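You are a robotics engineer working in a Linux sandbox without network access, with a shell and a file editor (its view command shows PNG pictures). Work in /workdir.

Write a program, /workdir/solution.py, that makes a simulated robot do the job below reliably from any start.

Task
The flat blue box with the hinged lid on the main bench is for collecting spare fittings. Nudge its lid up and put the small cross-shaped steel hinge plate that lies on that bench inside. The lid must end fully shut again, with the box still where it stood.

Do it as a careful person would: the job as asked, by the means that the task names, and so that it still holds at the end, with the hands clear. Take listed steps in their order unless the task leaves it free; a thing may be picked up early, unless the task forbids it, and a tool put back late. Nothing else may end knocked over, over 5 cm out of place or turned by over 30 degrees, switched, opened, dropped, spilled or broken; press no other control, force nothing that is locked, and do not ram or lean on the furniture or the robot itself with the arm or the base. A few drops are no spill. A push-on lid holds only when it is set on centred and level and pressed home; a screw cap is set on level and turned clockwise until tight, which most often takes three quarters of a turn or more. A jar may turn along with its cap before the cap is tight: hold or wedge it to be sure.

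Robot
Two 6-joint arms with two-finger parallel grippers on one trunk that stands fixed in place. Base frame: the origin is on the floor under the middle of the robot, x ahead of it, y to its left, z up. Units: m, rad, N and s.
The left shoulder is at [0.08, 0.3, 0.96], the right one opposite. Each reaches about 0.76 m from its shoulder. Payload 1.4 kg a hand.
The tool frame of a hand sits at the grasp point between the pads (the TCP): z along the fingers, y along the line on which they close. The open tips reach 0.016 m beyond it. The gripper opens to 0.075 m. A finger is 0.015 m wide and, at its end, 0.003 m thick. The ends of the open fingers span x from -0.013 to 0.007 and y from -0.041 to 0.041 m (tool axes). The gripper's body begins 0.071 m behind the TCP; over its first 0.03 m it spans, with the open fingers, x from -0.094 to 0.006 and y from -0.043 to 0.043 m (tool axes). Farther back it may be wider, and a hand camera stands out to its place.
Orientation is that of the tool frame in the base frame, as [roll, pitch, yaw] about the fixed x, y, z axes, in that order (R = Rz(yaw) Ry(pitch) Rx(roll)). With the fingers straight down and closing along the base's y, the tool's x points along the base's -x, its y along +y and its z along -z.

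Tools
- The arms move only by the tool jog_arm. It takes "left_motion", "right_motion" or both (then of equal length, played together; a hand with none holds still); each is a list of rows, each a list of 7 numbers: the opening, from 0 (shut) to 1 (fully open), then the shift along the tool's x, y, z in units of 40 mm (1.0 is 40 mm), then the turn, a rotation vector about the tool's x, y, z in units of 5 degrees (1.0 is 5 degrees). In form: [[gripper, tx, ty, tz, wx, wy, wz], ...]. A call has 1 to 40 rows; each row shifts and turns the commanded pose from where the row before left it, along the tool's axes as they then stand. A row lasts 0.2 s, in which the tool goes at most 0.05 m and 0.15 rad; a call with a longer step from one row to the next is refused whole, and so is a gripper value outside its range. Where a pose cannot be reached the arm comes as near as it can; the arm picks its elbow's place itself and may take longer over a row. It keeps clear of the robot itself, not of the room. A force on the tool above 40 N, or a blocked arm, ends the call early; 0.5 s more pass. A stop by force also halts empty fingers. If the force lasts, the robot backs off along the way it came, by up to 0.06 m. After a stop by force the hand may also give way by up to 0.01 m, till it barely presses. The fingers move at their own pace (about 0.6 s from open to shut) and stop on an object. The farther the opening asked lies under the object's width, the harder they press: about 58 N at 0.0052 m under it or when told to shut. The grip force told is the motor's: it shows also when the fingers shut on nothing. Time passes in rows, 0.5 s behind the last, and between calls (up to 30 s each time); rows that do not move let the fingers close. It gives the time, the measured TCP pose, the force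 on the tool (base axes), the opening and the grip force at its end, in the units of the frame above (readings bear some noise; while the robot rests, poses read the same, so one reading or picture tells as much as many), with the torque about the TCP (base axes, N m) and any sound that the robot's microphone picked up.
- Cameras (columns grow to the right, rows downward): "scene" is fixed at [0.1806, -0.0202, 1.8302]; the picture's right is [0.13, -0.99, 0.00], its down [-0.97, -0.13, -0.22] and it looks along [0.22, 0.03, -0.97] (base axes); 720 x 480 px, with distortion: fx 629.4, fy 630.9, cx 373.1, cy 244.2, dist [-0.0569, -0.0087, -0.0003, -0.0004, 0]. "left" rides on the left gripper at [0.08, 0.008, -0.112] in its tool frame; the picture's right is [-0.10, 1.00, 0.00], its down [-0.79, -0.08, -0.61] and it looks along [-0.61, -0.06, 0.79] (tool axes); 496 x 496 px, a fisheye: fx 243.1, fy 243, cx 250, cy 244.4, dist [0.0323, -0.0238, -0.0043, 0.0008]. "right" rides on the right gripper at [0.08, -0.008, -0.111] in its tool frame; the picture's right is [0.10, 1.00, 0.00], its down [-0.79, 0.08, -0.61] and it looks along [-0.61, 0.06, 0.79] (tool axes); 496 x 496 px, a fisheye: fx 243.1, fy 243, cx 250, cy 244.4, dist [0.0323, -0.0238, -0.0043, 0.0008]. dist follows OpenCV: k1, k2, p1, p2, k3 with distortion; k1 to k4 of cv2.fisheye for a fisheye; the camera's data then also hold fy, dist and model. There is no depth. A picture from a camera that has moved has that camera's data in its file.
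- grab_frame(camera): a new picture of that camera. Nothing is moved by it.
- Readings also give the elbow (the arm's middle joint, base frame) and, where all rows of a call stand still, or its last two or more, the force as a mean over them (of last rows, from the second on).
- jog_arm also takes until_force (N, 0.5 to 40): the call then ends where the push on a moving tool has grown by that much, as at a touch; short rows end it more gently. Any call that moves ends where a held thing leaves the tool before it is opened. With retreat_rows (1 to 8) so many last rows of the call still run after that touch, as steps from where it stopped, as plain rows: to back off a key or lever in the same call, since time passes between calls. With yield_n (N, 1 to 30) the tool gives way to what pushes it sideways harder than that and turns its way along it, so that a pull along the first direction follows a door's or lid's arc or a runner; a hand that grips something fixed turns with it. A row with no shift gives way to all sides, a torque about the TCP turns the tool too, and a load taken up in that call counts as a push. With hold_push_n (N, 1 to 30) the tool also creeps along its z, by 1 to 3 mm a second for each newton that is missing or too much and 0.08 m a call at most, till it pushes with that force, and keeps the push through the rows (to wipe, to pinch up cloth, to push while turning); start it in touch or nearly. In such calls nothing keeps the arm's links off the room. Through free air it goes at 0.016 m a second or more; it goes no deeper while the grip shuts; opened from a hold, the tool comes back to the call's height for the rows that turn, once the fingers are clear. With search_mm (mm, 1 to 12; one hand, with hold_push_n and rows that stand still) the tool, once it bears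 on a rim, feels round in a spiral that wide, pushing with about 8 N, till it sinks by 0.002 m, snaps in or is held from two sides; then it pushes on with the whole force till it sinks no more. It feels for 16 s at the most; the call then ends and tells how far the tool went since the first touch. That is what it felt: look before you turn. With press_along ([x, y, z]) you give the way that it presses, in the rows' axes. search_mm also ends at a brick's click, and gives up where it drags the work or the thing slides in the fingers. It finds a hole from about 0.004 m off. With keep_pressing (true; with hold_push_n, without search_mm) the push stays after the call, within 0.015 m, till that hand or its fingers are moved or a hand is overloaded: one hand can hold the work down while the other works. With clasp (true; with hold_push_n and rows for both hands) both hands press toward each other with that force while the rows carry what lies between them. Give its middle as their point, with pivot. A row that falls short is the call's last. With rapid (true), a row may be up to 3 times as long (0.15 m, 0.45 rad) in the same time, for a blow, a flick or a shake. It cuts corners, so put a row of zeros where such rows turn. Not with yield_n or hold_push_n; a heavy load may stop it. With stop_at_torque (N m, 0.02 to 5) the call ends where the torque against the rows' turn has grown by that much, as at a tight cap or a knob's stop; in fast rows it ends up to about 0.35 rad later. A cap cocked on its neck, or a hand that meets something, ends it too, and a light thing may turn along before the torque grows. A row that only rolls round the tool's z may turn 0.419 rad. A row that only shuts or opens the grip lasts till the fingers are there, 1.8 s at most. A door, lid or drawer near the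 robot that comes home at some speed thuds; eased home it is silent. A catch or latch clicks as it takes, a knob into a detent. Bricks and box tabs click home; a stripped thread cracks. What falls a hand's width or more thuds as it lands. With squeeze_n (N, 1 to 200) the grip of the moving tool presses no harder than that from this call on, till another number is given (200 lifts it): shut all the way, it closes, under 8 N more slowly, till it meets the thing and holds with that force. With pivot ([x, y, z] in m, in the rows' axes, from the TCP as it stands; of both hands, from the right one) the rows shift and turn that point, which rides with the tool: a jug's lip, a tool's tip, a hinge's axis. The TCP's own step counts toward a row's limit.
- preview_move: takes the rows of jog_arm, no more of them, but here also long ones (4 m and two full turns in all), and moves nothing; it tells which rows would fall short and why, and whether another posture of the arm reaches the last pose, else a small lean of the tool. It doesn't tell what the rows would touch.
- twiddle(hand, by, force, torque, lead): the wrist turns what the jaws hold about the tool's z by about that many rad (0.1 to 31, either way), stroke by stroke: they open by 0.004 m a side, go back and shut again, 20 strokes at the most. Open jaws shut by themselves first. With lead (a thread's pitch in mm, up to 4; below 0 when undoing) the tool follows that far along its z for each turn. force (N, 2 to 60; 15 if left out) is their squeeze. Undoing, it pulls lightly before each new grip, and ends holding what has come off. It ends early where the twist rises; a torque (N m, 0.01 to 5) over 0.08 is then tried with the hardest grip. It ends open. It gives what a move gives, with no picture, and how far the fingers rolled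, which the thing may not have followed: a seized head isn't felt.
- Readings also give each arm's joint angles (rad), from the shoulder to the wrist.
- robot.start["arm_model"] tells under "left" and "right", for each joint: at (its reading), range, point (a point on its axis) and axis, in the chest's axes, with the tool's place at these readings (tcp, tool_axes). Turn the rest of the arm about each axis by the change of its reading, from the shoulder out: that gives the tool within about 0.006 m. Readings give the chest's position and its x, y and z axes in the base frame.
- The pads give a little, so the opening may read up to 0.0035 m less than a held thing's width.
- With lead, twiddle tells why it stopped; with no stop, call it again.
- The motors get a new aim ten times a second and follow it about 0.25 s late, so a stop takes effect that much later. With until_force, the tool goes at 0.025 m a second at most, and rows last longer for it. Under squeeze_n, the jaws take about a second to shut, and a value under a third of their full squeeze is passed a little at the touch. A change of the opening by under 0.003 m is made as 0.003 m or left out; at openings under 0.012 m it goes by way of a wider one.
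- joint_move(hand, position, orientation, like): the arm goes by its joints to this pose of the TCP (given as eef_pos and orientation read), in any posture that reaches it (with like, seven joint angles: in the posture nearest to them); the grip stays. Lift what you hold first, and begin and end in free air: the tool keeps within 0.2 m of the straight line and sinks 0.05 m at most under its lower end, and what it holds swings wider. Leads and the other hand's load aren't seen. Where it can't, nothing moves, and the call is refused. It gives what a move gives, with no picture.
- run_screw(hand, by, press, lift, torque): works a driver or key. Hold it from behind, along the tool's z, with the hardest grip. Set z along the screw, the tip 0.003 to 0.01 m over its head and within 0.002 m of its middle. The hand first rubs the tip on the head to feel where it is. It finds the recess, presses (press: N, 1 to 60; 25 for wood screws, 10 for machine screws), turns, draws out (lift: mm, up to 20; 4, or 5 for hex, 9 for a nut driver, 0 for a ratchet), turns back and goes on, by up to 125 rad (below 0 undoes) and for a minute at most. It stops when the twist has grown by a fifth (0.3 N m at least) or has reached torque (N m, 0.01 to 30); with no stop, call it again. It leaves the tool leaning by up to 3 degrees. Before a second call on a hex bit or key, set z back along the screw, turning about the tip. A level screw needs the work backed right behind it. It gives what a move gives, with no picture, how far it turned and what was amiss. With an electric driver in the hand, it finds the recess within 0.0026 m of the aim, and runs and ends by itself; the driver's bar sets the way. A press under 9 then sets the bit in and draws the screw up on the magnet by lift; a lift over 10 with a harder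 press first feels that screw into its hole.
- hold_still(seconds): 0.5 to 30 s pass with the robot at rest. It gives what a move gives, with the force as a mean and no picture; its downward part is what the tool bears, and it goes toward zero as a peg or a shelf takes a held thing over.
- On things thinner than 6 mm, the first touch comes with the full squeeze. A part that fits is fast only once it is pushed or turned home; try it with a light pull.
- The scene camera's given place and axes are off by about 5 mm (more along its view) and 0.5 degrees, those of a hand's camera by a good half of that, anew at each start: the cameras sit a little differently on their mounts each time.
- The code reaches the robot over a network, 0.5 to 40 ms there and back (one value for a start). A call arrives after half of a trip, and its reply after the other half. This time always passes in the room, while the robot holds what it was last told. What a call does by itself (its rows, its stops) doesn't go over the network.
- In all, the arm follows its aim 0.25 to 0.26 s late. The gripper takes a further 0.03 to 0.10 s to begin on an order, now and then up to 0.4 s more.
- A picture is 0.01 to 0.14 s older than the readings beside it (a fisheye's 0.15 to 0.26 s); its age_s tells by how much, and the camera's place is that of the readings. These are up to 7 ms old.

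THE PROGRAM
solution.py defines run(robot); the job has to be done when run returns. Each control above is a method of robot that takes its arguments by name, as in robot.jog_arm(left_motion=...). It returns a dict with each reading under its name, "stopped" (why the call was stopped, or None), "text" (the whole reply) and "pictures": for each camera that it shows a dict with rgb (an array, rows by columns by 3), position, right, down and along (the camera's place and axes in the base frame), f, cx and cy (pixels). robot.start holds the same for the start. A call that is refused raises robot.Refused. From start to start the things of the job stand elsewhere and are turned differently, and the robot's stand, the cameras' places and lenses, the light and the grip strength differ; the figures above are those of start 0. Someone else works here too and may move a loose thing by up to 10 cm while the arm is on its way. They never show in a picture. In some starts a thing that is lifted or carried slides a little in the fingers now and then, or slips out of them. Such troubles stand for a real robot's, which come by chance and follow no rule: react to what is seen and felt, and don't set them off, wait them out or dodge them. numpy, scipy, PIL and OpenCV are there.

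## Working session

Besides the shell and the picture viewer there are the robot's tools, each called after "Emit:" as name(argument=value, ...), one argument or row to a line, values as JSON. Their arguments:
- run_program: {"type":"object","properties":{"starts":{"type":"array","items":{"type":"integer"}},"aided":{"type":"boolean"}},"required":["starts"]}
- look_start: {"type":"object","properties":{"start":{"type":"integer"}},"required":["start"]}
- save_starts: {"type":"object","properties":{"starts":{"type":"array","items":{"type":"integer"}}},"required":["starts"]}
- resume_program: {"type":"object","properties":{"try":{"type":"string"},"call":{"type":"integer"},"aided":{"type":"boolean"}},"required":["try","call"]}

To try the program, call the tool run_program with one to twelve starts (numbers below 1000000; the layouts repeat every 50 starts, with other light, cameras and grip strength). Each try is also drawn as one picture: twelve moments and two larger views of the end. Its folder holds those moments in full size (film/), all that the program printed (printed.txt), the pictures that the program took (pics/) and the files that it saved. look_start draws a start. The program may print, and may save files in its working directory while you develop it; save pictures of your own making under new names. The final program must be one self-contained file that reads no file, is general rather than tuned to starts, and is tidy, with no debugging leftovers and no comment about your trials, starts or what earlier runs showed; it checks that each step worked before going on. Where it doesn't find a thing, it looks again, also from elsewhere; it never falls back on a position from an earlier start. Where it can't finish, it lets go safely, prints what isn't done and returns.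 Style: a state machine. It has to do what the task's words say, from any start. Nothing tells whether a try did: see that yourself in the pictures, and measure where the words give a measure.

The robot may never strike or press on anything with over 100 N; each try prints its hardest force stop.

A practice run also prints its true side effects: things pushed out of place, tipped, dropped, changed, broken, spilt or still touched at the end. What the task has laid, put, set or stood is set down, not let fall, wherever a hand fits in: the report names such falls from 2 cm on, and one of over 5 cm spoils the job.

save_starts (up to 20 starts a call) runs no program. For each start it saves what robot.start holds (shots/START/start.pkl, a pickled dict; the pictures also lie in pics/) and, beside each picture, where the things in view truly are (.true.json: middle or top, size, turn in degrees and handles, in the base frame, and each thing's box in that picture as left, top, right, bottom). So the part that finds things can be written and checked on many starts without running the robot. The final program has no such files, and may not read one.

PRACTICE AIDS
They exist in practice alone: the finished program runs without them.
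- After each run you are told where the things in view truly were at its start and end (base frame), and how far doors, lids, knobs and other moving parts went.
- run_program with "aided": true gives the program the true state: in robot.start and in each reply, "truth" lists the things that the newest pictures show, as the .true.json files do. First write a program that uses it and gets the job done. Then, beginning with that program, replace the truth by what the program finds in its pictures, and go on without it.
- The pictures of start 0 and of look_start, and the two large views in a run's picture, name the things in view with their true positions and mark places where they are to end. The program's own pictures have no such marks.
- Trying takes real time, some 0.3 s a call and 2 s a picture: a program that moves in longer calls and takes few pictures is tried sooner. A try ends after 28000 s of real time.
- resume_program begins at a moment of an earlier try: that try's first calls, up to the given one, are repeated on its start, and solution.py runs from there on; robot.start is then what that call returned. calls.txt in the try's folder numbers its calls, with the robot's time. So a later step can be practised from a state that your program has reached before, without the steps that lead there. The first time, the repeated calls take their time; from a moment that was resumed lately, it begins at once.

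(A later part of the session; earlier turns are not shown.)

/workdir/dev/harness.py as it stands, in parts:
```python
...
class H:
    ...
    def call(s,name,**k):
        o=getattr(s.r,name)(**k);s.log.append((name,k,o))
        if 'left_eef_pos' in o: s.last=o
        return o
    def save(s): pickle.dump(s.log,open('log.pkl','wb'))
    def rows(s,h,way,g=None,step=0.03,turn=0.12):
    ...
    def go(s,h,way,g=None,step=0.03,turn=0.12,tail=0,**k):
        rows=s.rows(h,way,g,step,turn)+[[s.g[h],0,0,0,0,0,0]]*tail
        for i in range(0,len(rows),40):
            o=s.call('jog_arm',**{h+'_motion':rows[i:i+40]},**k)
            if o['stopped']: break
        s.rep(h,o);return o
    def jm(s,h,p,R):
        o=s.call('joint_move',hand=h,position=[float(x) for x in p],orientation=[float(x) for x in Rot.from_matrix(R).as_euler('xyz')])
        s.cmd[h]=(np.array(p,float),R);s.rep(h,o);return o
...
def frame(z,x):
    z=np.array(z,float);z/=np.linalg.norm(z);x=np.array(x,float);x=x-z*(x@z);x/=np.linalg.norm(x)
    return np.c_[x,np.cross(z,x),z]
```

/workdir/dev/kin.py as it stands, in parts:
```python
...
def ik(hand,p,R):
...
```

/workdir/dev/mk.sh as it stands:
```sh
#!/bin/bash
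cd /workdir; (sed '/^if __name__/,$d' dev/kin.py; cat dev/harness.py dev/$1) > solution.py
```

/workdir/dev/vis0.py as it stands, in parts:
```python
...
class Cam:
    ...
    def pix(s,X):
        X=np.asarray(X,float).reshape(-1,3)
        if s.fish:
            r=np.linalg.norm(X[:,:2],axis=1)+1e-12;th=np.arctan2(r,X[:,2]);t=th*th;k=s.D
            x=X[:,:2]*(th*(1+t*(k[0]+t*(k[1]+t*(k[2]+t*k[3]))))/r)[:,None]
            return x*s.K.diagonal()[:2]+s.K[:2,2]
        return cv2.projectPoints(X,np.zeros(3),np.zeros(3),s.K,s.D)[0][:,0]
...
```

```bash
cd /workdir/dev; cat > fr.py <<'E'
import pickle,numpy as np
np.set_printoptions(precision=1,suppress=True,linewidth=200)
for s in(22,48):
  D=pickle.load(open(f'../runs/007_start{s}/fr.pkl','rb'))
  for a in('left','right'):
    C=np.array([d[1] for d in D if d[0]==a]);M=np.array([d[2] for d in D if d[0]==a])
    e=(M-C)[1:]*1e3;dm=np.diff(M,axis=0)*1e3
    print(s,a)
    for j in range(6):
        up=e[dm[:,j]>3,j];dn=e[dm[:,j]<-3,j]
        print('  j',j,'up %.1f sd %.1f  down %.1f sd %.1f'%(up.mean(),up.std(),dn.mean(),dn.std()),' still range %.1f %.1f'%(e[:,j].min(),e[:,j].max()))
print(np.c_[np.diff(C,axis=0)[:,2]*1e3,dm[:,2],e[:,2]].T)
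E
python3 fr.py
```

```text
22 left
  j 0 up -3.5 sd 2.0  down 3.8 sd 2.2  still range -7.3 7.2
  j 1 up -8.5 sd 4.8  down 13.7 sd 3.9  still range -13.2 19.7
  j 2 up -3.9 sd 4.5  down 4.5 sd 7.5  still range -13.9 18.6
  j 3 up -2.6 sd 6.1  down 6.9 sd 4.8  still range -11.0 19.3
  j 4 up -3.6 sd 3.4  down 6.1 sd 4.5  still range -9.3 15.6
  j 5 up -4.7 sd 2.8  down 5.4 sd 1.5  still range -11.5 7.5
22 right
  j 0 up -3.7 sd 1.9  down 2.7 sd 1.4  still range -7.1 5.9
  j 1 up -11.1 sd 5.4  down 16.8 sd 3.8  still range -23.1 23.0
  j 2 up 3.6 sd 8.4  down 2.9 sd 8.0  still range -15.2 20.1
  j 3 up -2.5 sd 7.7  down 1.8 sd 7.5  still range -14.4 13.5
  j 4 up -2.8 sd 2.0  down 3.9 sd 4.8  still range -7.6 15.3
  j 5 up -6.2 sd 2.1  down 3.3 sd 3.8  still range -10.4 8.4
48 left
  j 0 up -3.4 sd 2.9  down 3.4 sd 2.2  still range -9.6 7.7
  j 1 up -9.5 sd 5.1  down 12.5 sd 2.8  still range -17.5 16.5
  j 2 up -4.6 sd 6.6  down 5.2 sd 5.2  still range -14.8 13.0
  j 3 up -3.2 sd 5.7  down 6.8 sd 5.8  still range -12.4 16.7
  j 4 up -3.3 sd 4.6  down 6.3 sd 4.0  still range -13.6 13.7
  j 5 up -5.0 sd 2.2  down 4.9 sd 2.6  still range -8.8 8.2
48 right
  j 0 up -3.1 sd 1.4  down 2.9 sd 1.8  still range -5.3 5.6
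  j 1 up -12.8 sd 4.5  down 16.4 sd 7.6  still range -23.1 27.3
  j 2 up 2.2 sd 6.8  down 0.7 sd 10.6  still range -20.8 19.2
  j 3 up -3.9 sd 6.0  down 4.0 sd 6.4  still range -11.9 13.9
  j 4 up -1.9 sd 2.3  down 4.1 sd 4.8  still range -5.6 11.3
  j 5 up -6.6 sd 2.0  down 3.2 sd 2.7  still range -10.2 8.2
[[  1.    0.9 -15.2  56.3  -9.3  -8.4 -47.5  17.2  -4.5  25.9 -46.6  18.   26.2  -0.4 -16.4  -4.7  25.7  13.2  -8.1  -1.3 -47.2  17.5  15.8 -15.8  25.8  53.2 -52.1  53.1 -12.2   3.   -5.3 -20.8
   11.3 -19.8  12.2  50.9 -24.2 -21.7  10.4]
 [ -3.3  -6.9 -15.7  62.   -5.2  -8.  -63.3  21.5  -1.6  22.8 -28.3  10.7  -4.3  21.4 -25.7  12.9   5.6  23.3 -13.1  -2.9 -29.7  -7.9  26.3 -15.5  34.   54.5 -73.   68.1   7.5   2.4 -15.2 -19.
    5.7 -11.4   4.3  39.4 -22.2 -13.4   4.2]
 [  8.5   0.7   0.1   5.8   9.9  10.3  -5.4  -1.2   1.8  -1.3  17.    9.7 -20.8   0.9  -8.4   9.1 -11.   -0.8  -5.8  -7.3  10.2 -15.2  -4.6  -4.3   3.9   5.3 -15.6  -0.6  19.2  18.6   8.7  10.5
    4.8  13.3   5.4  -6.1  -4.2   4.2  -2. ]]
```

```bash
cd /workdir; cat > dev/e5.py <<'E'
def run(robot):
    h=H(robot);h.rep=lambda *a:None
    try:
        for a in('left','right'):
            p,R=h.cmd[a];o=h.go(a,[(p+[0,0,.10],R)])
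        # observer: right hand; its camera looks along +y
        Ro=frame([.55,.8,-.1],[-1,0,0]);cam=np.array([.36,-.16,1.16]);po=cam-Ro@[.08,-.008,-.111]
        print(ik('right',po,Ro));h.jm('right',po,Ro)
        for g,x in((0,[-1,0,0]),(1,[0,-1,0]),(0,[0,-1,0])):
            R=frame([.45,0,-.9],x);p=np.array([.40,.07,1.08]);print(ik('left',p,R))
            h.jm('left',p,R);h.go('left',[(p,R)],g=g,tail=4);h.call('grab_frame',camera='right')
    finally: h.save()
E
dev/mk.sh e5.py; cd dev; python3 -c "
from kin import *
exec(open('harness.py').read())
Ro=frame([.55,.8,-.1],[-1,0,0]);cam=np.array([.36,-.16,1.16]);po=cam-Ro@[.08,-.008,-.111]
print(po,ik('right',po,Ro),Ro@[-.61,.06,.79])
for g,x in((0,[-1,0,0]),(1,[0,-1,0])):
            R=frame([.45,0,-.9],x);p=np.array([.40,.07,1.08]);print(ik('left',p,R))
"
```

```text
[ 0.4886 -0.1128  1.1622] (array([ 0.0708,  0.1083,  1.8144, -0.1881,  0.6796,  1.3727]), np.float64(0.6446416440218989)) [0.9491 0.3139 0.0212]
(array([0.6461, 0.4362, 0.8885, 1.437 , 1.8434, 0.5934]), np.float64(0.09897067675402615))
(array([0.6109, 0.1352, 1.3712, 1.2464, 1.8302, 2.1303]), np.float64(-0.07133101910118889))
```

```bash
cd /workdir; cat > dev/e5.py <<'E'
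Ro=frame([.45,.89,-.05],[-1,0,0]);cam=np.array([.33,-.17,1.14]);po=cam-Ro@[.08,-.008,-.111]
VIEWS=[(g,np.array([.45,.06,1.07]),frame([.45,-.22,-.87],x)) for g,x in((0,[-.89,.45,0]),(1,[.45,.89,0]),(0,[.45,.89,0]))]
def run(robot):
    h=H(robot);h.rep=lambda *a:None
    try:
        for a in('left','right'):
            p,R=h.cmd[a];o=h.go(a,[(p+[0,0,.10],R)])
        h.jm('right',po,Ro)
        for g,p,R in VIEWS:
            h.jm('left',p,R);h.go('left',[(p,R)],g=g,tail=4);h.call('grab_frame',camera='right')
    finally: h.save()
E
dev/mk.sh e5.py; python3 -c "
from solution import *
print(po,ik('right',po,Ro))
for g,p,R in VIEWS: print(ik('left',p,R))
"
```

```text
[ 0.4514 -0.1066  1.1445] (array([ 0.0712,  0.0705,  1.9899, -0.3923,  0.5414,  1.462 ]), np.float64(0.506404994386925))
(array([0.5638, 0.5142, 0.8436, 1.264 , 1.6251, 0.0791]), np.float64(0.2720079348553024))
(array([ 0.6876,  0.3223,  1.2156,  1.093 ,  1.6862, -1.3797]), np.float64(0.442972646922295))
(array([ 0.6876,  0.3223,  1.2156,  1.093 ,  1.6862, -1.3797]), np.float64(0.442972646922295))
```

Emit:
run_program(
  starts=[48],
  aided=true,
)

```text
start 48: the program ran to its end; ended at 13 s after 12 calls; force stops 0; side effects: none; picture: runs/008_start48/film.png
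truly, at the start (base frame, m): hinge plate middle [0.545, 0.022, 0.884], turned -97.0 degrees; lunch box top [0.465, -0.11, 0.884], turned -178.0 degrees; lunch box middle [0.465, -0.11, 0.901], turned -178.0 degrees; lunch box lid middle [0.465, -0.108, 0.947], turned to -0.0 degrees (shut 0.0, open 105.0); round knob middle [0.585, -0.375, 0.892], turned 90.0 degrees; freshly glued block middle [0.46, 0.59, 0.905], turned -88.0 degrees; freshly glued block middle [0.52, 0.59, 0.905], turned -90.0 degrees; dark pine sample middle [0.625, 0.54, 0.89], turned -87.0 degrees
truly, at the end (base frame, m): hinge plate middle [0.545, 0.022, 0.884], turned -97.0 degrees; lunch box top [0.465, -0.11, 0.884], turned -178.0 degrees; lunch box lid middle [0.465, -0.108, 0.947], turned to -0.0 degrees (shut 0.0, open 105.0); lunch box middle [0.465, -0.11, 0.901], turned -178.0 degrees; right runner screw middle [0.79, 0.14, 0.896], slid to 0.014 (shut 0.0, open 0.014); round knob middle [0.585, -0.375, 0.892], turned 90.0 degrees; middle runner screw middle [0.79, 0.25, 0.91], slid to 0.0 (shut 0.0, open 0.014); marked drawer front middle [0.79, -0.13, 0.901], turned -90.0 degrees
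truly, parts that move: lunch box lid turns from 0 (shut) to 105 (open) degrees: -0 at the start, -0 to -0 on the way, -0 at the end; right runner screw slides from 0 (shut) to 14 (open) mm: 14 at the start, 14 to 14 on the way, 14 at the end; middle runner screw slides from 0 (shut) to 14 (open) mm: 0 at the start, 0 to 0 on the way, 0 at the end
```

```bash
cd /workdir/dev; cat > grip.py <<'E'
from vis0 import *
L=pickle.load(open('/workdir/runs/008_start48/log.pkl','rb'))
ims=[]
for i,(n,k,o) in enumerate(L):
    if n!='grab_frame': continue
    cam=Cam(o['pictures']['right']);r=L[i-1][2];p=np.array(r['left_eef_pos']);R=Rot.from_euler('xyz',r['left_orientation']).as_matrix()
    ax=0 if not ims else 1
    g=np.arange(-.15,.15,.0006);zz=np.arange(-.29,.05,.0006)
    A,Z=np.meshgrid(g,zz);P=np.zeros(A.shape+(3,));P[...,ax]=A;P[...,2]=Z
    if ax==1: P[...,0]=-0.02
    uv=cam.pix((P.reshape(-1,3)@R.T+p-cam.p)@cam.R).reshape(A.shape+(2,)).astype(np.float32)
    im=cv2.remap(cam.rgb[...,::-1].copy(),uv[...,0],uv[...,1],cv2.INTER_CUBIC)
    for v in np.arange(-.14,.15,.02):
        x=int((v+.15)/.0006);cv2.line(im,(x,0),(x,im.shape[0]),(0,0,255) if abs(v)<1e-6 else (0,200,0),1)
    for v in np.arange(-.28,.05,.02):
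        y=int((v+.29)/.0006);cv2.line(im,(0,y),(im.shape[1],y),(0,0,255) if abs(v)<1e-6 else (0,200,0),1)
    ims.append(im);print(R.T@(cam.p-p))
cv2.imwrite('c.png',np.hstack(ims))
E
python3 grip.py
```

```text
[-0.03536746 -0.2580206  -0.06089936]
[-0.25885799  0.03383019 -0.06671579]
[-0.25890335  0.0336543  -0.06658539]
```

View /workdir/dev/c.png

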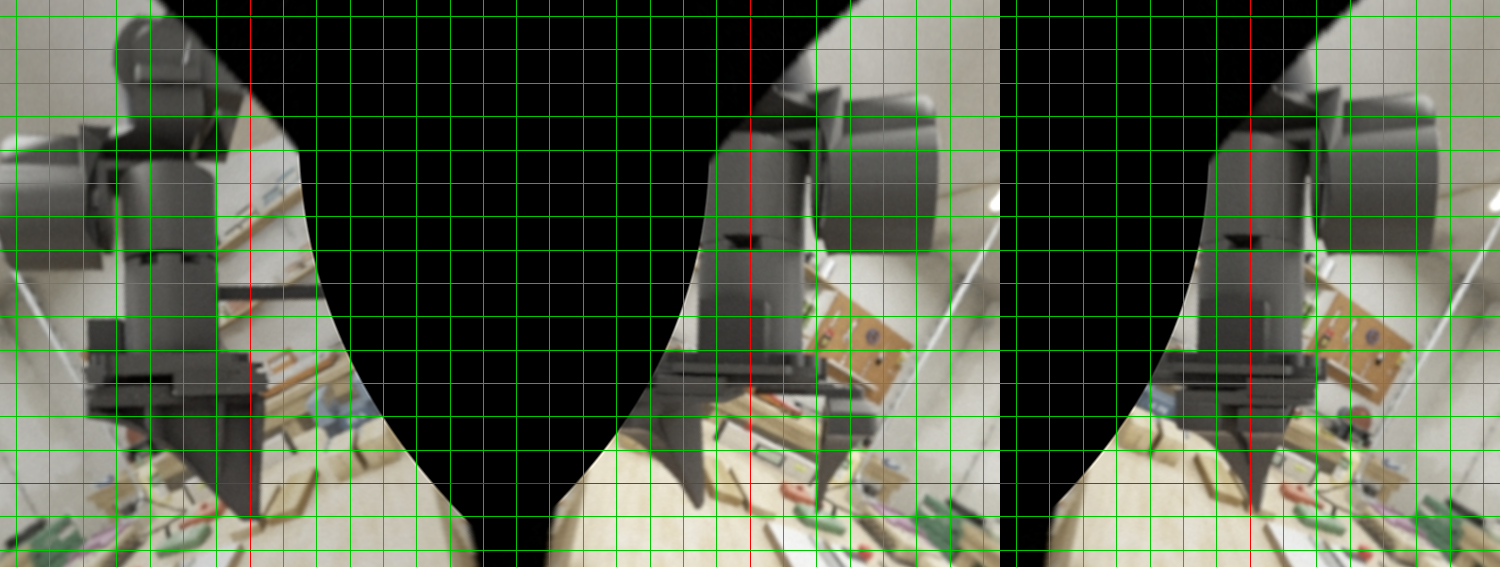

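```bash
cd /workdir/dev; cat > trk.py <<'E'
import numpy as np,cv2
from scipy.spatial.transform import Rotation as Rot
from scipy.ndimage import map_coordinates,gaussian_filter1d
BENCH=0.88
def unit(v): v=np.asarray(v,float);return v/(np.linalg.norm(v,axis=-1,keepdims=True)+1e-12)
def rotv(v): return Rot.from_rotvec(v).as_matrix()
class Cam:
    def __init__(s,pic):
        s.rgb=pic['rgb'];s.p=np.array(pic['position'],float)
        U,_,V=np.linalg.svd(np.c_[pic['right'],pic['down'],pic['along']]);s.R=U@V
        s.K=np.array([[pic['f'],0,pic['cx']],[0,pic.get('fy',pic['f']),pic['cy']],[0,0,1.]]);s.D=np.array(pic['dist'],float);s.fish=pic['model']=='fisheye';s.f=pic['f']
    def rays(s,uv):
        uv=np.asarray(uv,float).reshape(-1,2)
        if s.fish:
            x=(uv-s.K[:2,2])/s.K.diagonal()[:2];rd=np.linalg.norm(x,axis=1)+1e-12;th=rd.copy();k=s.D
            for _ in range(12):
                t=th*th;th=rd/(1+t*(k[0]+t*(k[1]+t*(k[2]+t*k[3]))))
            return np.c_[x*(np.sin(th)/rd)[:,None],np.cos(th)]
        x=cv2.undistortPoints(uv[:,None],s.K,s.D)[:,0];return unit(np.c_[x,np.ones(len(x))])
    def pix(s,X):
        X=np.asarray(X,float).reshape(-1,3)
        if s.fish:
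            r=np.linalg.norm(X[:,:2],axis=1)+1e-12;th=np.minimum(np.arctan2(r,X[:,2]),1.45);t=th*th;k=s.D
            x=X[:,:2]*(th*(1+t*(k[0]+t*(k[1]+t*(k[2]+t*k[3]))))/r)[:,None]
        else:
            x=X[:,:2]/X[:,2:];t=(x*x).sum(1);x=x*(1+t*(s.D[0]+t*(s.D[1]+t*s.D[4])))[:,None]
        return x*s.K.diagonal()[:2]+s.K[:2,2]
def sample(img,P): return map_coordinates(img,[P[...,1],P[...,0]],order=1,mode='nearest')
def rim(X):
    m=unit(X.mean(0));a=unit(np.cross(m,[.3,.9,.1]));b=np.cross(m,a)
    g=np.c_[X@a,X@b]/np.maximum(X@m,1e-3)[:,None]
    return X[cv2.convexHull((g*1000).astype(np.float32),returnPoints=False)[:,0]],m
def cone(X,rays):
    V,m=rim(X);N=unit(np.cross(V,np.roll(V,-1,0)));N*=-np.sign(N@m)[:,None]
    return (rays@N.T).max(1)
def rimpix(cam,X):
    V,_=rim(X);return cam.pix(np.linspace(V,np.roll(V,-1,0),6,endpoint=False,axis=1))
def corners(*spans): return np.array(np.meshgrid(*spans)).reshape(3,-1).T
def gripper_solids(width):
    h=width/2;out=[corners([-.094,.008],[-.047,.047],[-.085,-.055]),corners([-.075,-.014],[-.03,.03],[-.2,-.085])]
    for s in(1,-1):
        out.append(np.vstack([corners([-.008,.006],[s*h,s*(h+.003)],[.016]),corners([-.065,.006],[s*h,s*(h+.028)],[-.042,-.058])]))
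    return out
def gripper_mask(cam,Rm,pm,width):
    m=np.zeros(cam.rgb.shape[:2],np.uint8)
    for S in gripper_solids(width): cv2.fillPoly(m,[rimpix(cam,(S-pm)@Rm).round().astype(np.int32)],1)
    return cv2.dilate(m,cv2.getStructuringElement(cv2.MORPH_ELLIPSE,(13,13)))
def blueness(rgb):
    f=cv2.GaussianBlur(rgb.astype(np.float32),(0,0),0.7)
    return (f[...,2]-f[...,0])/(f[...,2]+f[...,0]+20)
def outline(cam,near,hidden):
    f=cam.rgb.astype(np.float32);c=blueness(cam.rgb);lum=f.mean(2);lit=lum>22
    neutral=np.percentile(c[lit&(near==0)],75)+.02
    weak=cv2.morphologyEx(((c>neutral+.08)&lit).astype(np.uint8),cv2.MORPH_OPEN,np.ones((3,3)))
    n,lab,st,_=cv2.connectedComponentsWithStats(weak)
    votes=np.bincount(lab[(c>neutral+.18)&(near>0)],minlength=n);votes[0]=0
    d=cv2.GaussianBlur(f[...,2]-f[...,0],(0,0),0.6);out=[np.zeros((0,2))];blue=np.zeros_like(weak)
    for i in np.nonzero(votes>max(60,.04*votes.max()))[0]:
        blue|=(lab==i)
        ct=max(cv2.findContours((lab==i).astype(np.uint8),cv2.RETR_EXTERNAL,cv2.CHAIN_APPROX_NONE)[0],key=len)[:,0].astype(float)
        sm=gaussian_filter1d(ct,2.5,axis=0,mode='wrap');tg=unit(np.roll(sm,-1,0)-np.roll(sm,1,0));nr=np.c_[-tg[:,1],tg[:,0]]
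        s=np.arange(-4,4.01,.25);P=sm[:,None]+nr[:,None]*s[None,:,None];pr=sample(d,P)
        g=np.clip(pr[:,:-1]-pr[:,1:],0,None)**2;pts=sm+nr*((g*(s[:-1]+.125)).sum(1)/(g.sum(1)+1e-9))[:,None]
        robot=(sample(lum,P[:,-1])<100)&(sample(c,P[:,-1])>neutral-.07)
        ok=(pr[:,0]-pr[:,-1]>15)&(sample(lum,P[:,-1])>25)&(pts.min(1)>4)&(pts[:,0]<f.shape[1]-5)&(pts[:,1]<f.shape[0]-5)&(sample(hidden,pts)==0)
        if cam.fish: ok&=~robot&(np.linalg.norm(pts-cam.K[:2,2],axis=1)<250)
        out.append(pts[ok])
    return np.vstack(out)[::2],blue
PAR=np.array([.025,.008,.0068,.006,0.0,.0676,.002,.0744,.0025,.0094,.038,.23,.0342,.0727,.0495,.0407,.080,.0033,.0435,0,0,.0])
def ring(par,w,d,n=9):
    ph=np.radians(np.linspace(0,90,n));rr=max(par[0]-d*par[11],0.003)
    q=np.c_[.105+par[19]-d-rr+rr*np.cos(ph),.069+par[20]-d-rr+rr*np.sin(ph),np.full(n,w)]
    return np.vstack([q,q[::-1]*[-1,1,1],q*[-1,-1,1],q[::-1]*[1,-1,1]])
def bar(u0,u1,v,w,r):
    t=np.linspace(0,2*np.pi,10,endpoint=False)
    return np.vstack([np.c_[np.full(10,u),v+r*np.cos(t),w+r*np.sin(t)] for u in(u0,u1)])
HINGE=np.array([0,-.071,.044])
class Shape:
    def __init__(s,par):
        s.base=[np.vstack([ring(par,*r) for r in[(0,par[1]),(.003,par[2]),(.008,par[3]),(par[18]-.0005,par[21])]]),bar(par[15],par[16],-.071,.044,par[17]),bar(-par[16],-par[15],-.071,.044,par[17])]
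        s.lid=[np.vstack([ring(par,*r) for r in[(par[18]+.0005,par[4]),(par[5],par[6]),(par[7]-.004,par[8]),(par[7]-.0015,par[9]),(par[7],par[10])]]),bar(-par[12],par[12],par[13],par[14],.003)]
        r=ring(par,par[18],0.0005,5);s.seam=np.vstack([np.linspace(a,b,int(np.linalg.norm(a-b)/.008)+1,endpoint=False) for a,b in zip(r,np.roll(r,-1,0))])
        s.tan=unit(np.roll(s.seam,-1,0)-np.roll(s.seam,1,0));s.nrm=np.cross(s.tan,[0,0,1])
        s.free=~((s.seam[:,1]>.06)&(abs(s.seam[:,0])<.04))&~((s.seam[:,1]<-.06)&(abs(abs(s.seam[:,0])-.06)<.025))
    def parts(s,ang):
        R=rotv([ang,0,0]);return s.base+[(P-HINGE)@R.T+HINGE for P in s.lid]
SHAPE=Shape(PAR)
def jac(f,x,h=1e-4):
    f0=f(x);return f0,np.array([(f(x+h*e)-f0)/h for e in np.eye(len(x))]).T
class View:
    """x = shift (3), turn (3) of the camera about `about`, lid angle"""
    def __init__(s,cam,about,c,Rb,hidden=None,ang=0.):
        s.cam,s.about,s.c,s.Rb=cam,about,c,Rb;s.hidden=np.zeros(cam.rgb.shape[:2],np.uint8) if hidden is None else hidden
        near=np.zeros_like(s.hidden);R,t=s.pose(np.zeros(7))
        for P in SHAPE.parts(ang): cv2.fillPoly(near,[rimpix(cam,P@R.T+t).round().astype(np.int32)],1)
        s.pts,s.blue=outline(cam,cv2.dilate(near,np.ones((21,21))),s.hidden);s.rays=cam.rays(s.pts) if len(s.pts) else np.zeros((0,3))
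        s.si=np.zeros(0,int);s.sr=np.zeros((0,3))
    def pose(s,x):
        D=rotv(x[3:6]);Rc=D@s.cam.R;pc=s.about+x[:3]+D@(s.cam.p-s.about)
        return Rc.T@s.Rb,Rc.T@(s.c-pc)
    def res(s,x,sh=None):
        sh=sh or SHAPE;R,t=s.pose(x)
        a=np.min([cone(P@R.T+t,s.rays) for P in sh.parts(x[6])],0)
        b=(unit(np.cross(sh.seam[s.si]@R.T+t,sh.tan[s.si]@R.T))*s.sr).sum(1)
        return np.r_[a,b]*s.cam.f
    def find_seam(s,x,reach):
        R,t=s.pose(x);X=SHAPE.seam@R.T+t;P=s.cam.pix(X);n=s.cam.pix(X+R[:,2]*.001)-P;px=np.linalg.norm(n,axis=1);n=unit(n)
        tg=np.c_[-n[:,1],n[:,0]];k=np.arange(-reach,reach+.01,.25);lum=s.cam.rgb.astype(np.float32).mean(2)
        tg=unit(s.cam.pix(X+SHAPE.tan@R.T*.001)-P)
        def prof(o): return np.mean([sample(lum,P[:,None]+n[:,None]*(k+o)[None,:,None]+tg[:,None]*q) for q in(-2,-1,0,1,2)],0)
        m=prof(0);v=(np.minimum(prof(-2.5),prof(2.5))-m)/(m+20);j=v.argmax(1);Q=P+n*k[j][:,None]
        ok=SHAPE.free&((unit(-X)*(SHAPE.nrm@R.T)).sum(1)>.3)&(v.max(1)>.08)&(sample(s.hidden,Q)==0)&(sample(s.blue,Q+4*n)>0)&(sample(s.blue,Q-4*n)>0)&(j>0)&(j<len(k)-1)
        s.si=np.nonzero(ok)[0];s.sp=Q[ok];s.sr=s.cam.rays(Q[ok]) if ok.any() else np.zeros((0,3))
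    def solve(s,x,x0,sg,scales):
        for sc in scales:
            r,J=jac(s.res,x);w=1/(1+(r/sc)**2)**2/max(sc,1.5)**2
            A=J.T@(w[:,None]*J)+np.diag(1/sg**2);x=x-np.linalg.solve(A,J.T@(w*r)+(x-x0)/sg**2)
        s.cov=np.linalg.inv(A);return x
    def fit(s,x0,sg,seam=True):
        x=s.solve(x0.copy(),x0,sg,[30,20,14,10,7,5,4,3,2.5,2])
        if seam and s.cam.fish:
            s.find_seam(x,6);x=s.solve(x,x0,sg,[4,3,2]);s.find_seam(x,3)
        x=s.solve(x,x0,sg,[2,1.5,1.5]);r=s.res(x);s.good=np.mean(abs(r)<1.5) if len(r) else 0
        return x
def draw(v,x,Z=2,sh=None):
    im=cv2.resize(v.cam.rgb[...,::-1].copy(),None,fx=Z,fy=Z,interpolation=cv2.INTER_CUBIC);R,t=v.pose(x)
    for P in (sh or SHAPE).parts(x[6]):
        cv2.polylines(im,[((rimpix(v.cam,P@R.T+t)+.5)*Z*16-8).astype(np.int32)],True,(0,0,255),1,cv2.LINE_AA,4)
    for p in v.pts: cv2.circle(im,tuple(((p+.5)*Z).astype(int)),1,(0,255,0),-1)
    if len(v.si):
        for p in v.sp: cv2.circle(im,tuple(((p+.5)*Z).astype(int)),2,(0,255,255),-1)
    cv2.drawContours(im,[c*Z for c in cv2.findContours(v.hidden,cv2.RETR_LIST,cv2.CHAIN_APPROX_NONE)[0]],-1,(255,0,255),1)
    return im
def boxpose(things):
    B=[x for x in things if x['name']=='lunch box' and 'centre' in x][0];L=[x for x in things if x['name']=='lunch box lid'][0]
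    ax=np.array(L['axis']);yaw=np.arctan2(ax[1],ax[0]);d=np.array(L['handles'][0])-L['pivot']
    if abs(L['now'])<20: yaw=np.arctan2(d[1],d[0])-np.pi/2
    return np.r_[B['centre'][:2],BENCH],rotv([0,0,yaw])
def handview(pic,r,hand,c,Rb,ang=0.):
    cam=Cam(pic);p=np.array(r[hand+'_eef_pos']);R=Rot.from_euler('xyz',r[hand+'_orientation']).as_matrix()
    return View(cam,p,c,Rb,gripper_mask(cam,R.T@cam.R,R.T@(cam.p-p),r[hand+'_gripper_width']),ang)
SG_HAND=np.array([.012]*3+[.07]*3+[1e-4]);SG_SCENE=np.array([.006,.006,.008]+[.01]*3+[1e-4])
E
cat > shape2.py <<'E'
import trk,pickle,json
from trk import *
np.set_printoptions(precision=1,suppress=True,linewidth=200)
V=[]
for r in('004_start22','005_start22'):
    L=pickle.load(open(f'/workdir/runs/{r}/log.pkl','rb'));c,Rb=boxpose(L[0][2]['truth'])
    for i,(n,k,o) in enumerate(L):
        if n=='grab_frame': V.append(handview(o['pictures'][k['camera']],L[i-1][2],k['camera'],c,Rb))
nh=len(V)
for s in(0,1,2,3,4,8,9,10,13,17,20,21,25,31,37,44,5,6,7,12,14,18,19,26):
    cam=Cam(pickle.load(open(f'/workdir/shots/{s}/start.pkl','rb'))['pictures']['scene'])
    V.append(View(cam,cam.p,*boxpose(json.load(open(f'/workdir/shots/{s}/pics/000_scene.true.json'))['things'])))
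sgs=[SG_HAND if v.cam.fish else SG_SCENE for v in V]
par=PAR.copy();X=[v.fit(np.zeros(7),sg) for v,sg in zip(V,sgs)]
ps=np.full(len(par),.004);ps[11]=.3;ps[18]=.0005;ps[19:]=.001
for it in range(6):
    Hs=np.diag(1/ps**2);g=(par-PAR)/ps**2
    sh=Shape(par);shd=[Shape(par+.02*e*ps) for e in np.eye(len(par))]
    for q in shd:
        if len(q.seam)!=len(sh.seam): q.seam,q.tan=sh.seam,sh.tan
    for v,x,sg in zip(V,X,sgs):
        r,Jx=jac(v.res,x);w=1/(1+(r/1.)**2)**2
        Jp=np.array([(v.res(x,q)-r) for q in shd]).T/(.02*ps)
        A=Jx.T@(w[:,None]*Jx)+np.diag(4/sg**2);B=Jx.T@(w[:,None]*Jp);b=Jx.T@(w*r)+4*x/sg**2
        Hs+=Jp.T@(w[:,None]*Jp)-B.T@np.linalg.solve(A,B);g+=Jp.T@(w*r)-B.T@np.linalg.solve(A,b)
    par-=np.linalg.solve(Hs,g);trk.SHAPE=Shape(par)
    for v in V: v.si=v.si[:0];v.sr=v.sr[:0]
    X=[v.fit(np.zeros(7),sg) for v,sg in zip(V,sgs)]
print([round(float(p),4) for p in par])
for v,x in list(zip(V,X))[:nh]: print(x[:3]*1e3,np.degrees(x[3:6]),round(v.good,2),len(v.si),np.sqrt(np.diag(v.cov))[:6]*1e3)
print('scene along',np.array([x[:3]@v.cam.R[:,2] for v,x in zip(V,X)][nh:])*1e3)
ims=[cv2.resize(draw(v,x)[:800],(560,452),interpolation=cv2.INTER_AREA) for v,x in list(zip(V,X))[:nh] ]
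ims=ims[:1]+ims[2:]
cv2.imwrite('/workdir/dev/c.png',np.vstack([np.hstack(ims[i:i+3]) for i in(0,3)]))
E
time python3 shape2.py
```

```text
[0.0237, 0.008, 0.0068, 0.0059, 0.0005, 0.0673, 0.0022, 0.0731, 0.0028, 0.0101, 0.0381, 0.0231, 0.0345, 0.0722, 0.05, 0.039, 0.0785, 0.0028, 0.0431, -0.0004, -0.0005, 0.0006]
[-9.3  3.9  6.6] [-2.2 -3.6  2.7] 0.95 10 [0.7 0.4 0.9 3.7 7.9 3.6]
[-4.3 -0.2  5.2] [-2.1 -2.1  3.4] 1.0 11 [ 1.8  3.   1.9 13.1 14.3 15. ]
[-4.8 -0.5  2.1] [-2.6 -2.4  3.3] 1.0 13 [ 0.8  1.8  1.  10.7 11.8 15.1]
[-3.5 -2.4  2.1] [-3.3 -3.4  2.3] 0.88 17 [ 0.6  0.6  0.7  3.  11.9  6. ]
[ 2.2  2.2 -1.2] [0.9 1.9 0.8] 0.98 28 [1.7 0.8 0.6 3.  5.3 9. ]
[ 0.9 -5.2 -4.9] [ 3.  -5.2  4.1] 0.69 11 [ 0.9  1.3  0.8  5.   7.8 14.2]
[ 1.9 -0.7  9.8] [-2.7 -4.4  1.8] 0.98 20 [ 1.1  0.9  0.5  2.8  4.8 12.3]
scene along [ 9.  -0.4 -5.4 -1.2 -0.5  2.2 -1.1 -0.7  7.  -2.5 -0.2  0.5 -3.8  1.5 -3.5 -1.5 -7.1 -1.  -4.6 -1.5  0.9 -0.3  0.7  0.4]
real	0m19.999s
user	0m19.899s
sys	0m0.248s
```

View /workdir/dev/c.png

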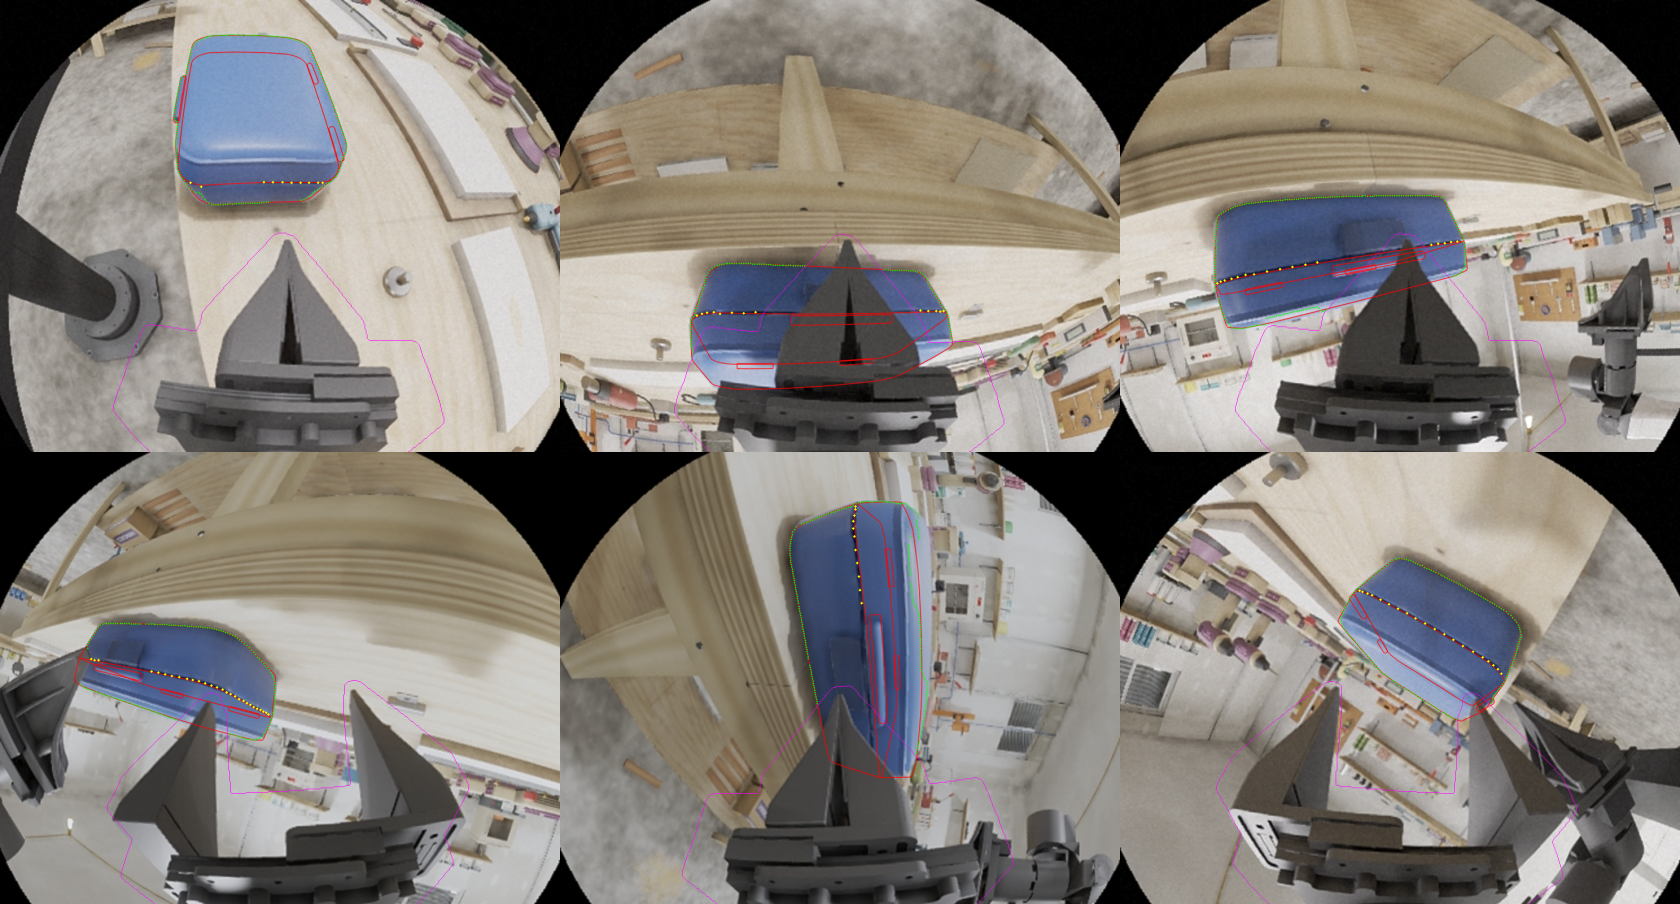

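```bash
cd /workdir; python3 - <<'E'
import re
s=open('dev/trk.py').read()
s=re.sub(r"PAR=np.array\(\[.*\]\)","PAR=np.array([0.0237, 0.008, 0.0068, 0.0059, 0.0005, 0.0673, 0.0022, 0.0731, 0.0028, 0.0101, 0.0381, 0.0231, 0.0345, 0.0722, 0.05, 0.039, 0.0785, 0.0028, 0.0431, -0.0004, -0.0005, 0.0006])",s)
s=s.replace("neutral=np.percentile(c[lit&(near==0)],75)+.02","neutral=np.median(c[420:470,215:285]) if cam.fish else np.percentile(c[lit&(near==0)],75)+.02")
s=s.replace("(c>neutral+.08)","(c>neutral+.07)")
s=s.replace("corners([-.094,.008],[-.047,.047],[-.085,-.055])","corners([-.094,.006],[-.043,.043],[-.085,-.064])").replace("[s*h,s*(h+.028)],[-.042,-.058]","[s*h,s*(h+.024)],[-.045,-.066]")
open('dev/trk.py','w').write(s)
E
cat >> dev/harness.py <<'E'
UP=np.array([0,0,1.]);TIP=np.array([0,0,.016])
class S(H):
    def __init__(s,robot):
        H.__init__(s,robot);s.err={h:np.zeros(6) for h in('left','right')};s.c,s.Rb=boxpose(robot.start['truth']);s.k=0;s.quiet=True
    def rep(s,h,o):
        if not s.quiet or o['stopped']: H.rep(s,h,o)
    def W(s,u,v,w): return s.c+s.Rb@[u,v,w]
    def look(s,h,ang=0.,free=False):
        o=s.call('grab_frame',camera=h);v=handview(o['pictures'][h],s.last,h,s.c,s.Rb,ang)
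        sg=SG_HAND.copy();sg[6]=.3 if free else 1e-4
        x=v.fit(np.r_[s.err[h],ang],sg);s.err[h]=x[:6];s.k+=1;cv2.imwrite(f'fit{s.k:02d}_{h}.png',draw(v,x))
        print('look',h,(x[:3]*1e3).round(1),np.degrees(x[3:]).round(1),round(v.good,2),'tip',s.tipbox(h))
    def true(s,h):
        p,R=s.pose(h);return p+s.err[h][:3],rotv(s.err[h][3:])@R
    def tipbox(s,h):
        p,R=s.true(h);return (s.Rb.T@(p+R@TIP-s.c)*1e3).round(1)
    def read_for(s,h,tip,R): return tip-R@TIP-s.err[h][:3],rotv(-s.err[h][3:])@R
    def servo(s,h,tip,R,tol=.0015,n=6,**k):
        p,Rr=s.read_for(h,tip,R);s.go(h,[(p,Rr)],**k)
        for i in range(n):
            pm,Rm=s.pose(h);pc,Rc=s.cmd[h]
            if np.linalg.norm(p-pm)<tol: break
            s.go(h,[(pc+(p-pm),Rr@Rm.T@Rc)])
    def shift(s,h,d,**k):
        p,R=s.cmd[h];return s.go(h,[(p+d,R)],**k)
    def state(s,tag=''):
        o=s.last;t=[x for x in o['truth'] if x['name'].startswith('lunch') and 'centre' in x]
        a=[x['now'] for x in t if 'now' in x];b=[((s.Rb.T@(x['centre']-s.c)*1e3).round(0).tolist(),x['yaw'],x['tilt']) for x in t if 'yaw' in x]
        snd=[l for l in o['text'].split('\n') if 'sound' in l or 'heard' in l or 'click' in l]
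        print(tag,len(s.log)-1,'lid',a,b,*[f"{h[0]} {s.tipbox(h)} lag{(s.Rb.T@(s.cmd[h][0]-s.pose(h)[0])*1e3).round(0)} w{o[h+'_gripper_width']} g{o[h+'_grasp_force']} F{(s.Rb.T@o[h+'_ft_force']).round(0)}" for h in('left','right')],snd or '')
def aim(nrm,psi,tau,cam):
    """fingers toward a wall with outward normal nrm, swung by psi, tilted down by tau, closing upright, camera on side cam"""
    z=rotv([0,0,np.radians(psi)])@(-nrm)*np.cos(np.radians(tau))-UP*np.sin(np.radians(tau))
    return frame(z,cam*np.cross(UP,z))
E
cat > dev/mk.sh <<'E'
#!/bin/bash
cd /workdir; (sed '/^if __name__/,$d' dev/kin.py; cat dev/trk.py dev/harness.py dev/$1) > solution.py
E
cat > dev/e6.py <<'E'
def run(robot):
    h=S(robot);n=h.Rb[:,1]
    try:
        for a in('left','right'): h.shift(a,UP*.11)
        RA=aim(n,35,17,-1);RB=aim(-n,-35,25,1)
        A=h.W(0,.10,.037);B=h.W(0,-.095,.033)
        for a,t,R in(('left',A,RA),('right',B,RB)):
            p,Rr=h.read_for(a,t+UP*.10,R);h.jm(a,p,Rr);h.go(a,[(p-UP*.05,Rr)],g=0);h.look(a);h.servo(a,t,R);h.look(a);h.servo(a,t,R)
        h.state()
    finally: h.save()
E
dev/mk.sh e6.py; python3 -c "
from solution import *
import json
c,Rb=boxpose(json.load(open('shots/48/pics/000_scene.true.json'))['things']);n=Rb[:,1]
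for a,t,R in(('left',c+Rb@[0,.1,.037],aim(n,35,17,-1)),('right',c+Rb@[0,-.095,.033],aim(-n,-35,25,1))): print(ik(a,t-R@TIP,R),R[:,0],R[:,2])
"
```

```text
(array([ 0.4106,  0.4684,  2.2631, -0.823 ,  1.0811,  1.4071]), np.float64(0.6518694875941313)) [-0.7985 -0.602   0.    ] [ 0.5757 -0.7636 -0.2924]
(array([-0.1877,  0.3807,  2.1051, -0.0258,  0.5754,  0.7686]), np.float64(0.5404438384781943)) [-0.8388  0.5444 -0.    ] [ 0.4934  0.7602 -0.4226]
```

Emit:
run_program(
  starts=[48],
  aided=true,
)

```text
start 48: the program ran to its end; ended at 19 s after 24 calls; force stops 0; side effects: none; picture: runs/009_start48/film.png
truly, at the start (base frame, m): hinge plate middle [0.545, 0.022, 0.884], turned -97.0 degrees; lunch box top [0.465, -0.11, 0.884], turned -178.0 degrees; lunch box middle [0.465, -0.11, 0.901], turned -178.0 degrees; lunch box lid middle [0.465, -0.108, 0.947], turned to -0.0 degrees (shut 0.0, open 105.0); round knob middle [0.585, -0.375, 0.892], turned 90.0 degrees; freshly glued block middle [0.46, 0.59, 0.905], turned -88.0 degrees; freshly glued block middle [0.52, 0.59, 0.905], turned -90.0 degrees; dark pine sample middle [0.625, 0.54, 0.89], turned -87.0 degrees
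truly, at the end (base frame, m): hinge plate middle [0.545, 0.022, 0.884], turned -97.0 degrees; lunch box lid middle [0.465, -0.108, 0.947], turned to -0.0 degrees (shut 0.0, open 105.0); lunch box middle [0.465, -0.11, 0.901], turned -178.0 degrees; round knob middle [0.585, -0.375, 0.892], turned 90.0 degrees; marked drawer front middle [0.79, -0.13, 0.901], turned -90.0 degrees; right runner screw middle [0.79, 0.14, 0.896], slid to 0.014 (shut 0.0, open 0.014); filled trim board middle [0.75, -0.45, 0.889], turned -88.0 degrees; middle runner screw middle [0.79, 0.25, 0.91], slid to 0.0 (shut 0.0, open 0.014)
truly, parts that move: lunch box lid turns from 0 (shut) to 105 (open) degrees: -0 at the start, -0 to -0 on the way, -0 at the end; right runner screw slides from 0 (shut) to 14 (open) mm: 14 at the start, 14 to 14 on the way, 14 at the end; middle runner screw slides from 0 (shut) to 14 (open) mm: 0 at the start, 0 to 0 on the way, 0 at the end
look left [  2.5  -0.5 -11.3] [ 2.6 -0.1  1.  -0. ] 0.91 tip [  1.9 100.   78.6]
look left [  1.9  -0.7 -12.8] [2.  0.1 1.4 0. ] 0.94 tip [-0.3 99.4 35.5]
look right [-7.6  3.2  3.3] [-0.6 -0.3 -0.8 -0. ] 0.87 tip [ -6.8 -92.2  90.2]
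look right [-6.4  2.8  0.6] [ 0.1 -0.4 -0.9 -0. ] 0.93 tip [  1.6 -96.2  30.1]
 24 lid [-0.0] [([0.0, 0.0, 21.0], -178.0, 0)] l [  0.7 100.4  37.3] lag[ 2. -1.  7.] w0.0 g38.7 F[-1. -2. -2.] r [  0.5 -94.8  33.3] lag[ 1. -0.  5.] w0.0 g31.6 F[ 2. -1. -1.]
```

```bash
cd /workdir; cat > dev/e7.py <<'E'
def run(robot):
    h=S(robot);n=h.Rb[:,1]
    h.err={'left':np.r_[np.array([1.9,-.7,-12.8])/1e3,np.radians([2,.1,1.4])],'right':np.r_[np.array([-6.4,2.8,.6])/1e3,np.radians([.1,-.4,-.9])]}
    h.g={'left':0,'right':0}
    try:
        RA=aim(n,35,17,-1);RB=aim(-n,-35,25,1)
        h.servo('right',h.W(0,-.076,.035),RB);h.servo('left',h.W(0,.082,.036),RA);h.look('left');h.state('near')
        for i in range(8):
            r=h.rows('right',[(h.cmd['right'][0]+n*.003,h.cmd['right'][1])]);l=h.rows('left',[(h.cmd['left'][0]-n*.003,h.cmd['left'][1])])
            h.call('jog_arm',left_motion=l,right_motion=r);h.state('push')
        h.look('left')
        for g in(.17,.25,.33,.42,.5,.6):
            h.go('left',[h.cmd['left']],g=g);h.state('open')
            if g in(.25,.6): h.look('left',free=True)
    finally: h.save()
E
dev/mk.sh e7.py
```

```text
(no output)
```

Emit:
resume_program(
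  try="runs/009_start48",
  call=24,
  aided=true,
)

```text
start 48: the program ran to its end; ended at 35 s after 23 calls; force stops 0; side effects: lunch box is still touched; picture: runs/010_start48/film.png
truly, at the start (base frame, m): hinge plate middle [0.545, 0.022, 0.884], turned -97.0 degrees; lunch box top [0.465, -0.11, 0.884], turned -178.0 degrees; lunch box middle [0.465, -0.11, 0.901], turned -178.0 degrees; lunch box lid middle [0.465, -0.108, 0.947], turned to -0.0 degrees (shut 0.0, open 105.0); round knob middle [0.585, -0.375, 0.892], turned 90.0 degrees; freshly glued block middle [0.46, 0.59, 0.905], turned -88.0 degrees; freshly glued block middle [0.52, 0.59, 0.905], turned -90.0 degrees; dark pine sample middle [0.625, 0.54, 0.89], turned -87.0 degrees
truly, at the end (base frame, m): hinge plate middle [0.545, 0.022, 0.884], turned -97.0 degrees; lunch box middle [0.469, -0.113, 0.907], turned 178.0 degrees; lunch box lid middle [0.469, -0.114, 0.953], turned to -0.0 degrees (shut 0.0, open 105.0); round knob middle [0.585, -0.375, 0.892], turned 90.0 degrees; marked drawer front middle [0.79, -0.13, 0.901], turned -90.0 degrees; right runner screw middle [0.79, 0.14, 0.896], slid to 0.014 (shut 0.0, open 0.014); filled trim board middle [0.75, -0.45, 0.889], turned -88.0 degrees; middle runner screw middle [0.79, 0.25, 0.91], slid to 0.0 (shut 0.0, open 0.014)
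truly, parts that move: lunch box lid turns from 0 (shut) to 105 (open) degrees: -0 at the start, -0 to -0 on the way, -0 at the end; right runner screw slides from 0 (shut) to 14 (open) mm: 14 at the start, 14 to 14 on the way, 14 at the end; middle runner screw slides from 0 (shut) to 14 (open) mm: 0 at the start, 0 to 0 on the way, 0 at the end
3.  3.  1.] r [ -0.8 -69.1  35.4] lag[-0.  1. -2.] w0.0 g31.1 F[ 3. -3. -1.] 
push 9 lid [-0.0] [([0.0, 0.0, 22.0], -178.0, 0)] l [-1.8 72.9 32.7] lag[ -1.  -2. -10.] w0.0 g39.2 F[ 0.  0. -0.] r [ -0.6 -68.1  34.8] lag[-1.  3. -1.] w0.0 g31.5 F[ 4. -2. -1.] 
push 10 lid [-0.0] [([0.0, 1.0, 22.0], -178.0, 0)] l [-0.2 72.2 30.6] lag[-2. -4. -8.] w0.0 g38.6 F[-3.  4.  0.] r [  0.1 -67.1  34.2] lag[-1.  5. -1.] w0.0 g31.5 F[ 4. -1. -2.] 
push 11 lid [-0.0] [([0.0, 1.0, 22.0], -178.0, 0)] l [ 1.3 71.8 29. ] lag[-3. -6. -6.] w0.0 g38.8 F[-5.  6.  3.] r [  3.  -66.6  33.8] lag[-4.  8. -0.] w0.0 g31.2 F[ 3. -3. -1.] 
push 12 lid [-0.0] [([0.0, 1.0, 22.0], -178.0, 0)] l [ 3.8 71.  25.6] lag[-6. -8. -3.] w0.0 g38.8 F[-5.  6.  2.] r [  3.6 -66.4  32.1] lag[-5. 10.  1.] w0.0 g31.4 F[ 3. -5. -1.] 
push 13 lid [-0.0] [([0.0, 1.0, 22.0], -178.0, 0)] l [ 5.9 70.6 23.5] lag[ -8. -11.  -1.] w0.0 g38.8 F[-5.  6.  3.] r [  5.1 -66.   30.6] lag[-6. 13.  3.] w0.0 g31.4 F[ 3. -5. -1.] 
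push 14 lid [-0.0] [([0.0, 1.0, 22.0], -178.0, 0)] l [ 7.3 69.9 22.3] lag[ -9. -13.   0.] w0.0 g38.4 F[-4.  8.  1.] r [  5.6 -65.5  28.5] lag[-6. 15.  5.] w0.0 g31.8 F[ 4. -6. -2.] 
look left [  2.5   0.6 -11.2] [ 2.7 -0.2  1.2  0. ] 0.9 tip [ 7.6 71.8 22.2]
open 16 lid [-0.0] [([0.0, 0.0, 22.0], -178.0, 0)] l [ 8.1 73.2 18.8] lag[-10. -14.   4.] w0.013 g0.0 F[-3.  7.  0.] r [  6.5 -66.4  27.7] lag[-7. 16.  5.] w0.0 g31.5 F[ 3. -6. -1.] 
open 17 lid [-0.0] [([0.0, 0.0, 22.0], -178.0, 0)] l [ 8.8 73.6 17.7] lag[-10. -15.   5.] w0.0187 g0.1 F[-2.  6.  0.] r [  6.8 -67.   27.4] lag[-7. 16.  6.] w0.0 g31.5 F[ 3. -6. -1.] 
look left [  1.7   2.6 -11.7] [ 2.8 -0.1  1.7  0.2] 0.83 tip [ 8.1 75.8 17.2]
open 19 lid [-0.0] [([-0.0, -1.0, 22.0], -179.0, 0)] l [ 8.6 76.2 17.2] lag[-11. -15.   5.] w0.0245 g0.2 F[-2.  7.  2.] r [  7.1 -67.6  27. ] lag[-8. 17.  6.] w0.0 g31.2 F[ 3. -6. -2.] 
open 20 lid [-0.0] [([1.0, -2.0, 22.0], -179.0, 0)] l [ 9.8 76.8 16.9] lag[-12. -16.   5.] w0.0313 g0.2 F[-2.  6.  2.] r [  7.4 -68.2  26.7] lag[-8. 18.  6.] w0.0 g31.1 F[ 3. -6. -1.] 
open 21 lid [-0.0] [([2.0, -2.0, 23.0], -180.0, 1)] l [10.6 76.5 18. ] lag[-13. -15.   4.] w0.0367 g0.1 F[-3.  6.  1.] r [  7.8 -68.7  26.4] lag[-8. 18.  7.] w0.0 g31.3 F[ 3. -6. -2.] 
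open 22 lid [-0.0] [([4.0, -3.0, 27.0], 178.0, 5)] l [12.7 75.2 23.8] lag[-15. -14.  -2.] w0.0446 g0.1 F[-1.  6. -0.] r [  8.1 -70.   25.9] lag[-9. 19.  7.] w0.0 g31.3 F[ 2. -7. -1.] 
look left [ -9.7   7.7 -22.6] [-2.3  0.   4.5  1.7] 0.85 tip [ 2.  80.7 13.9]
```

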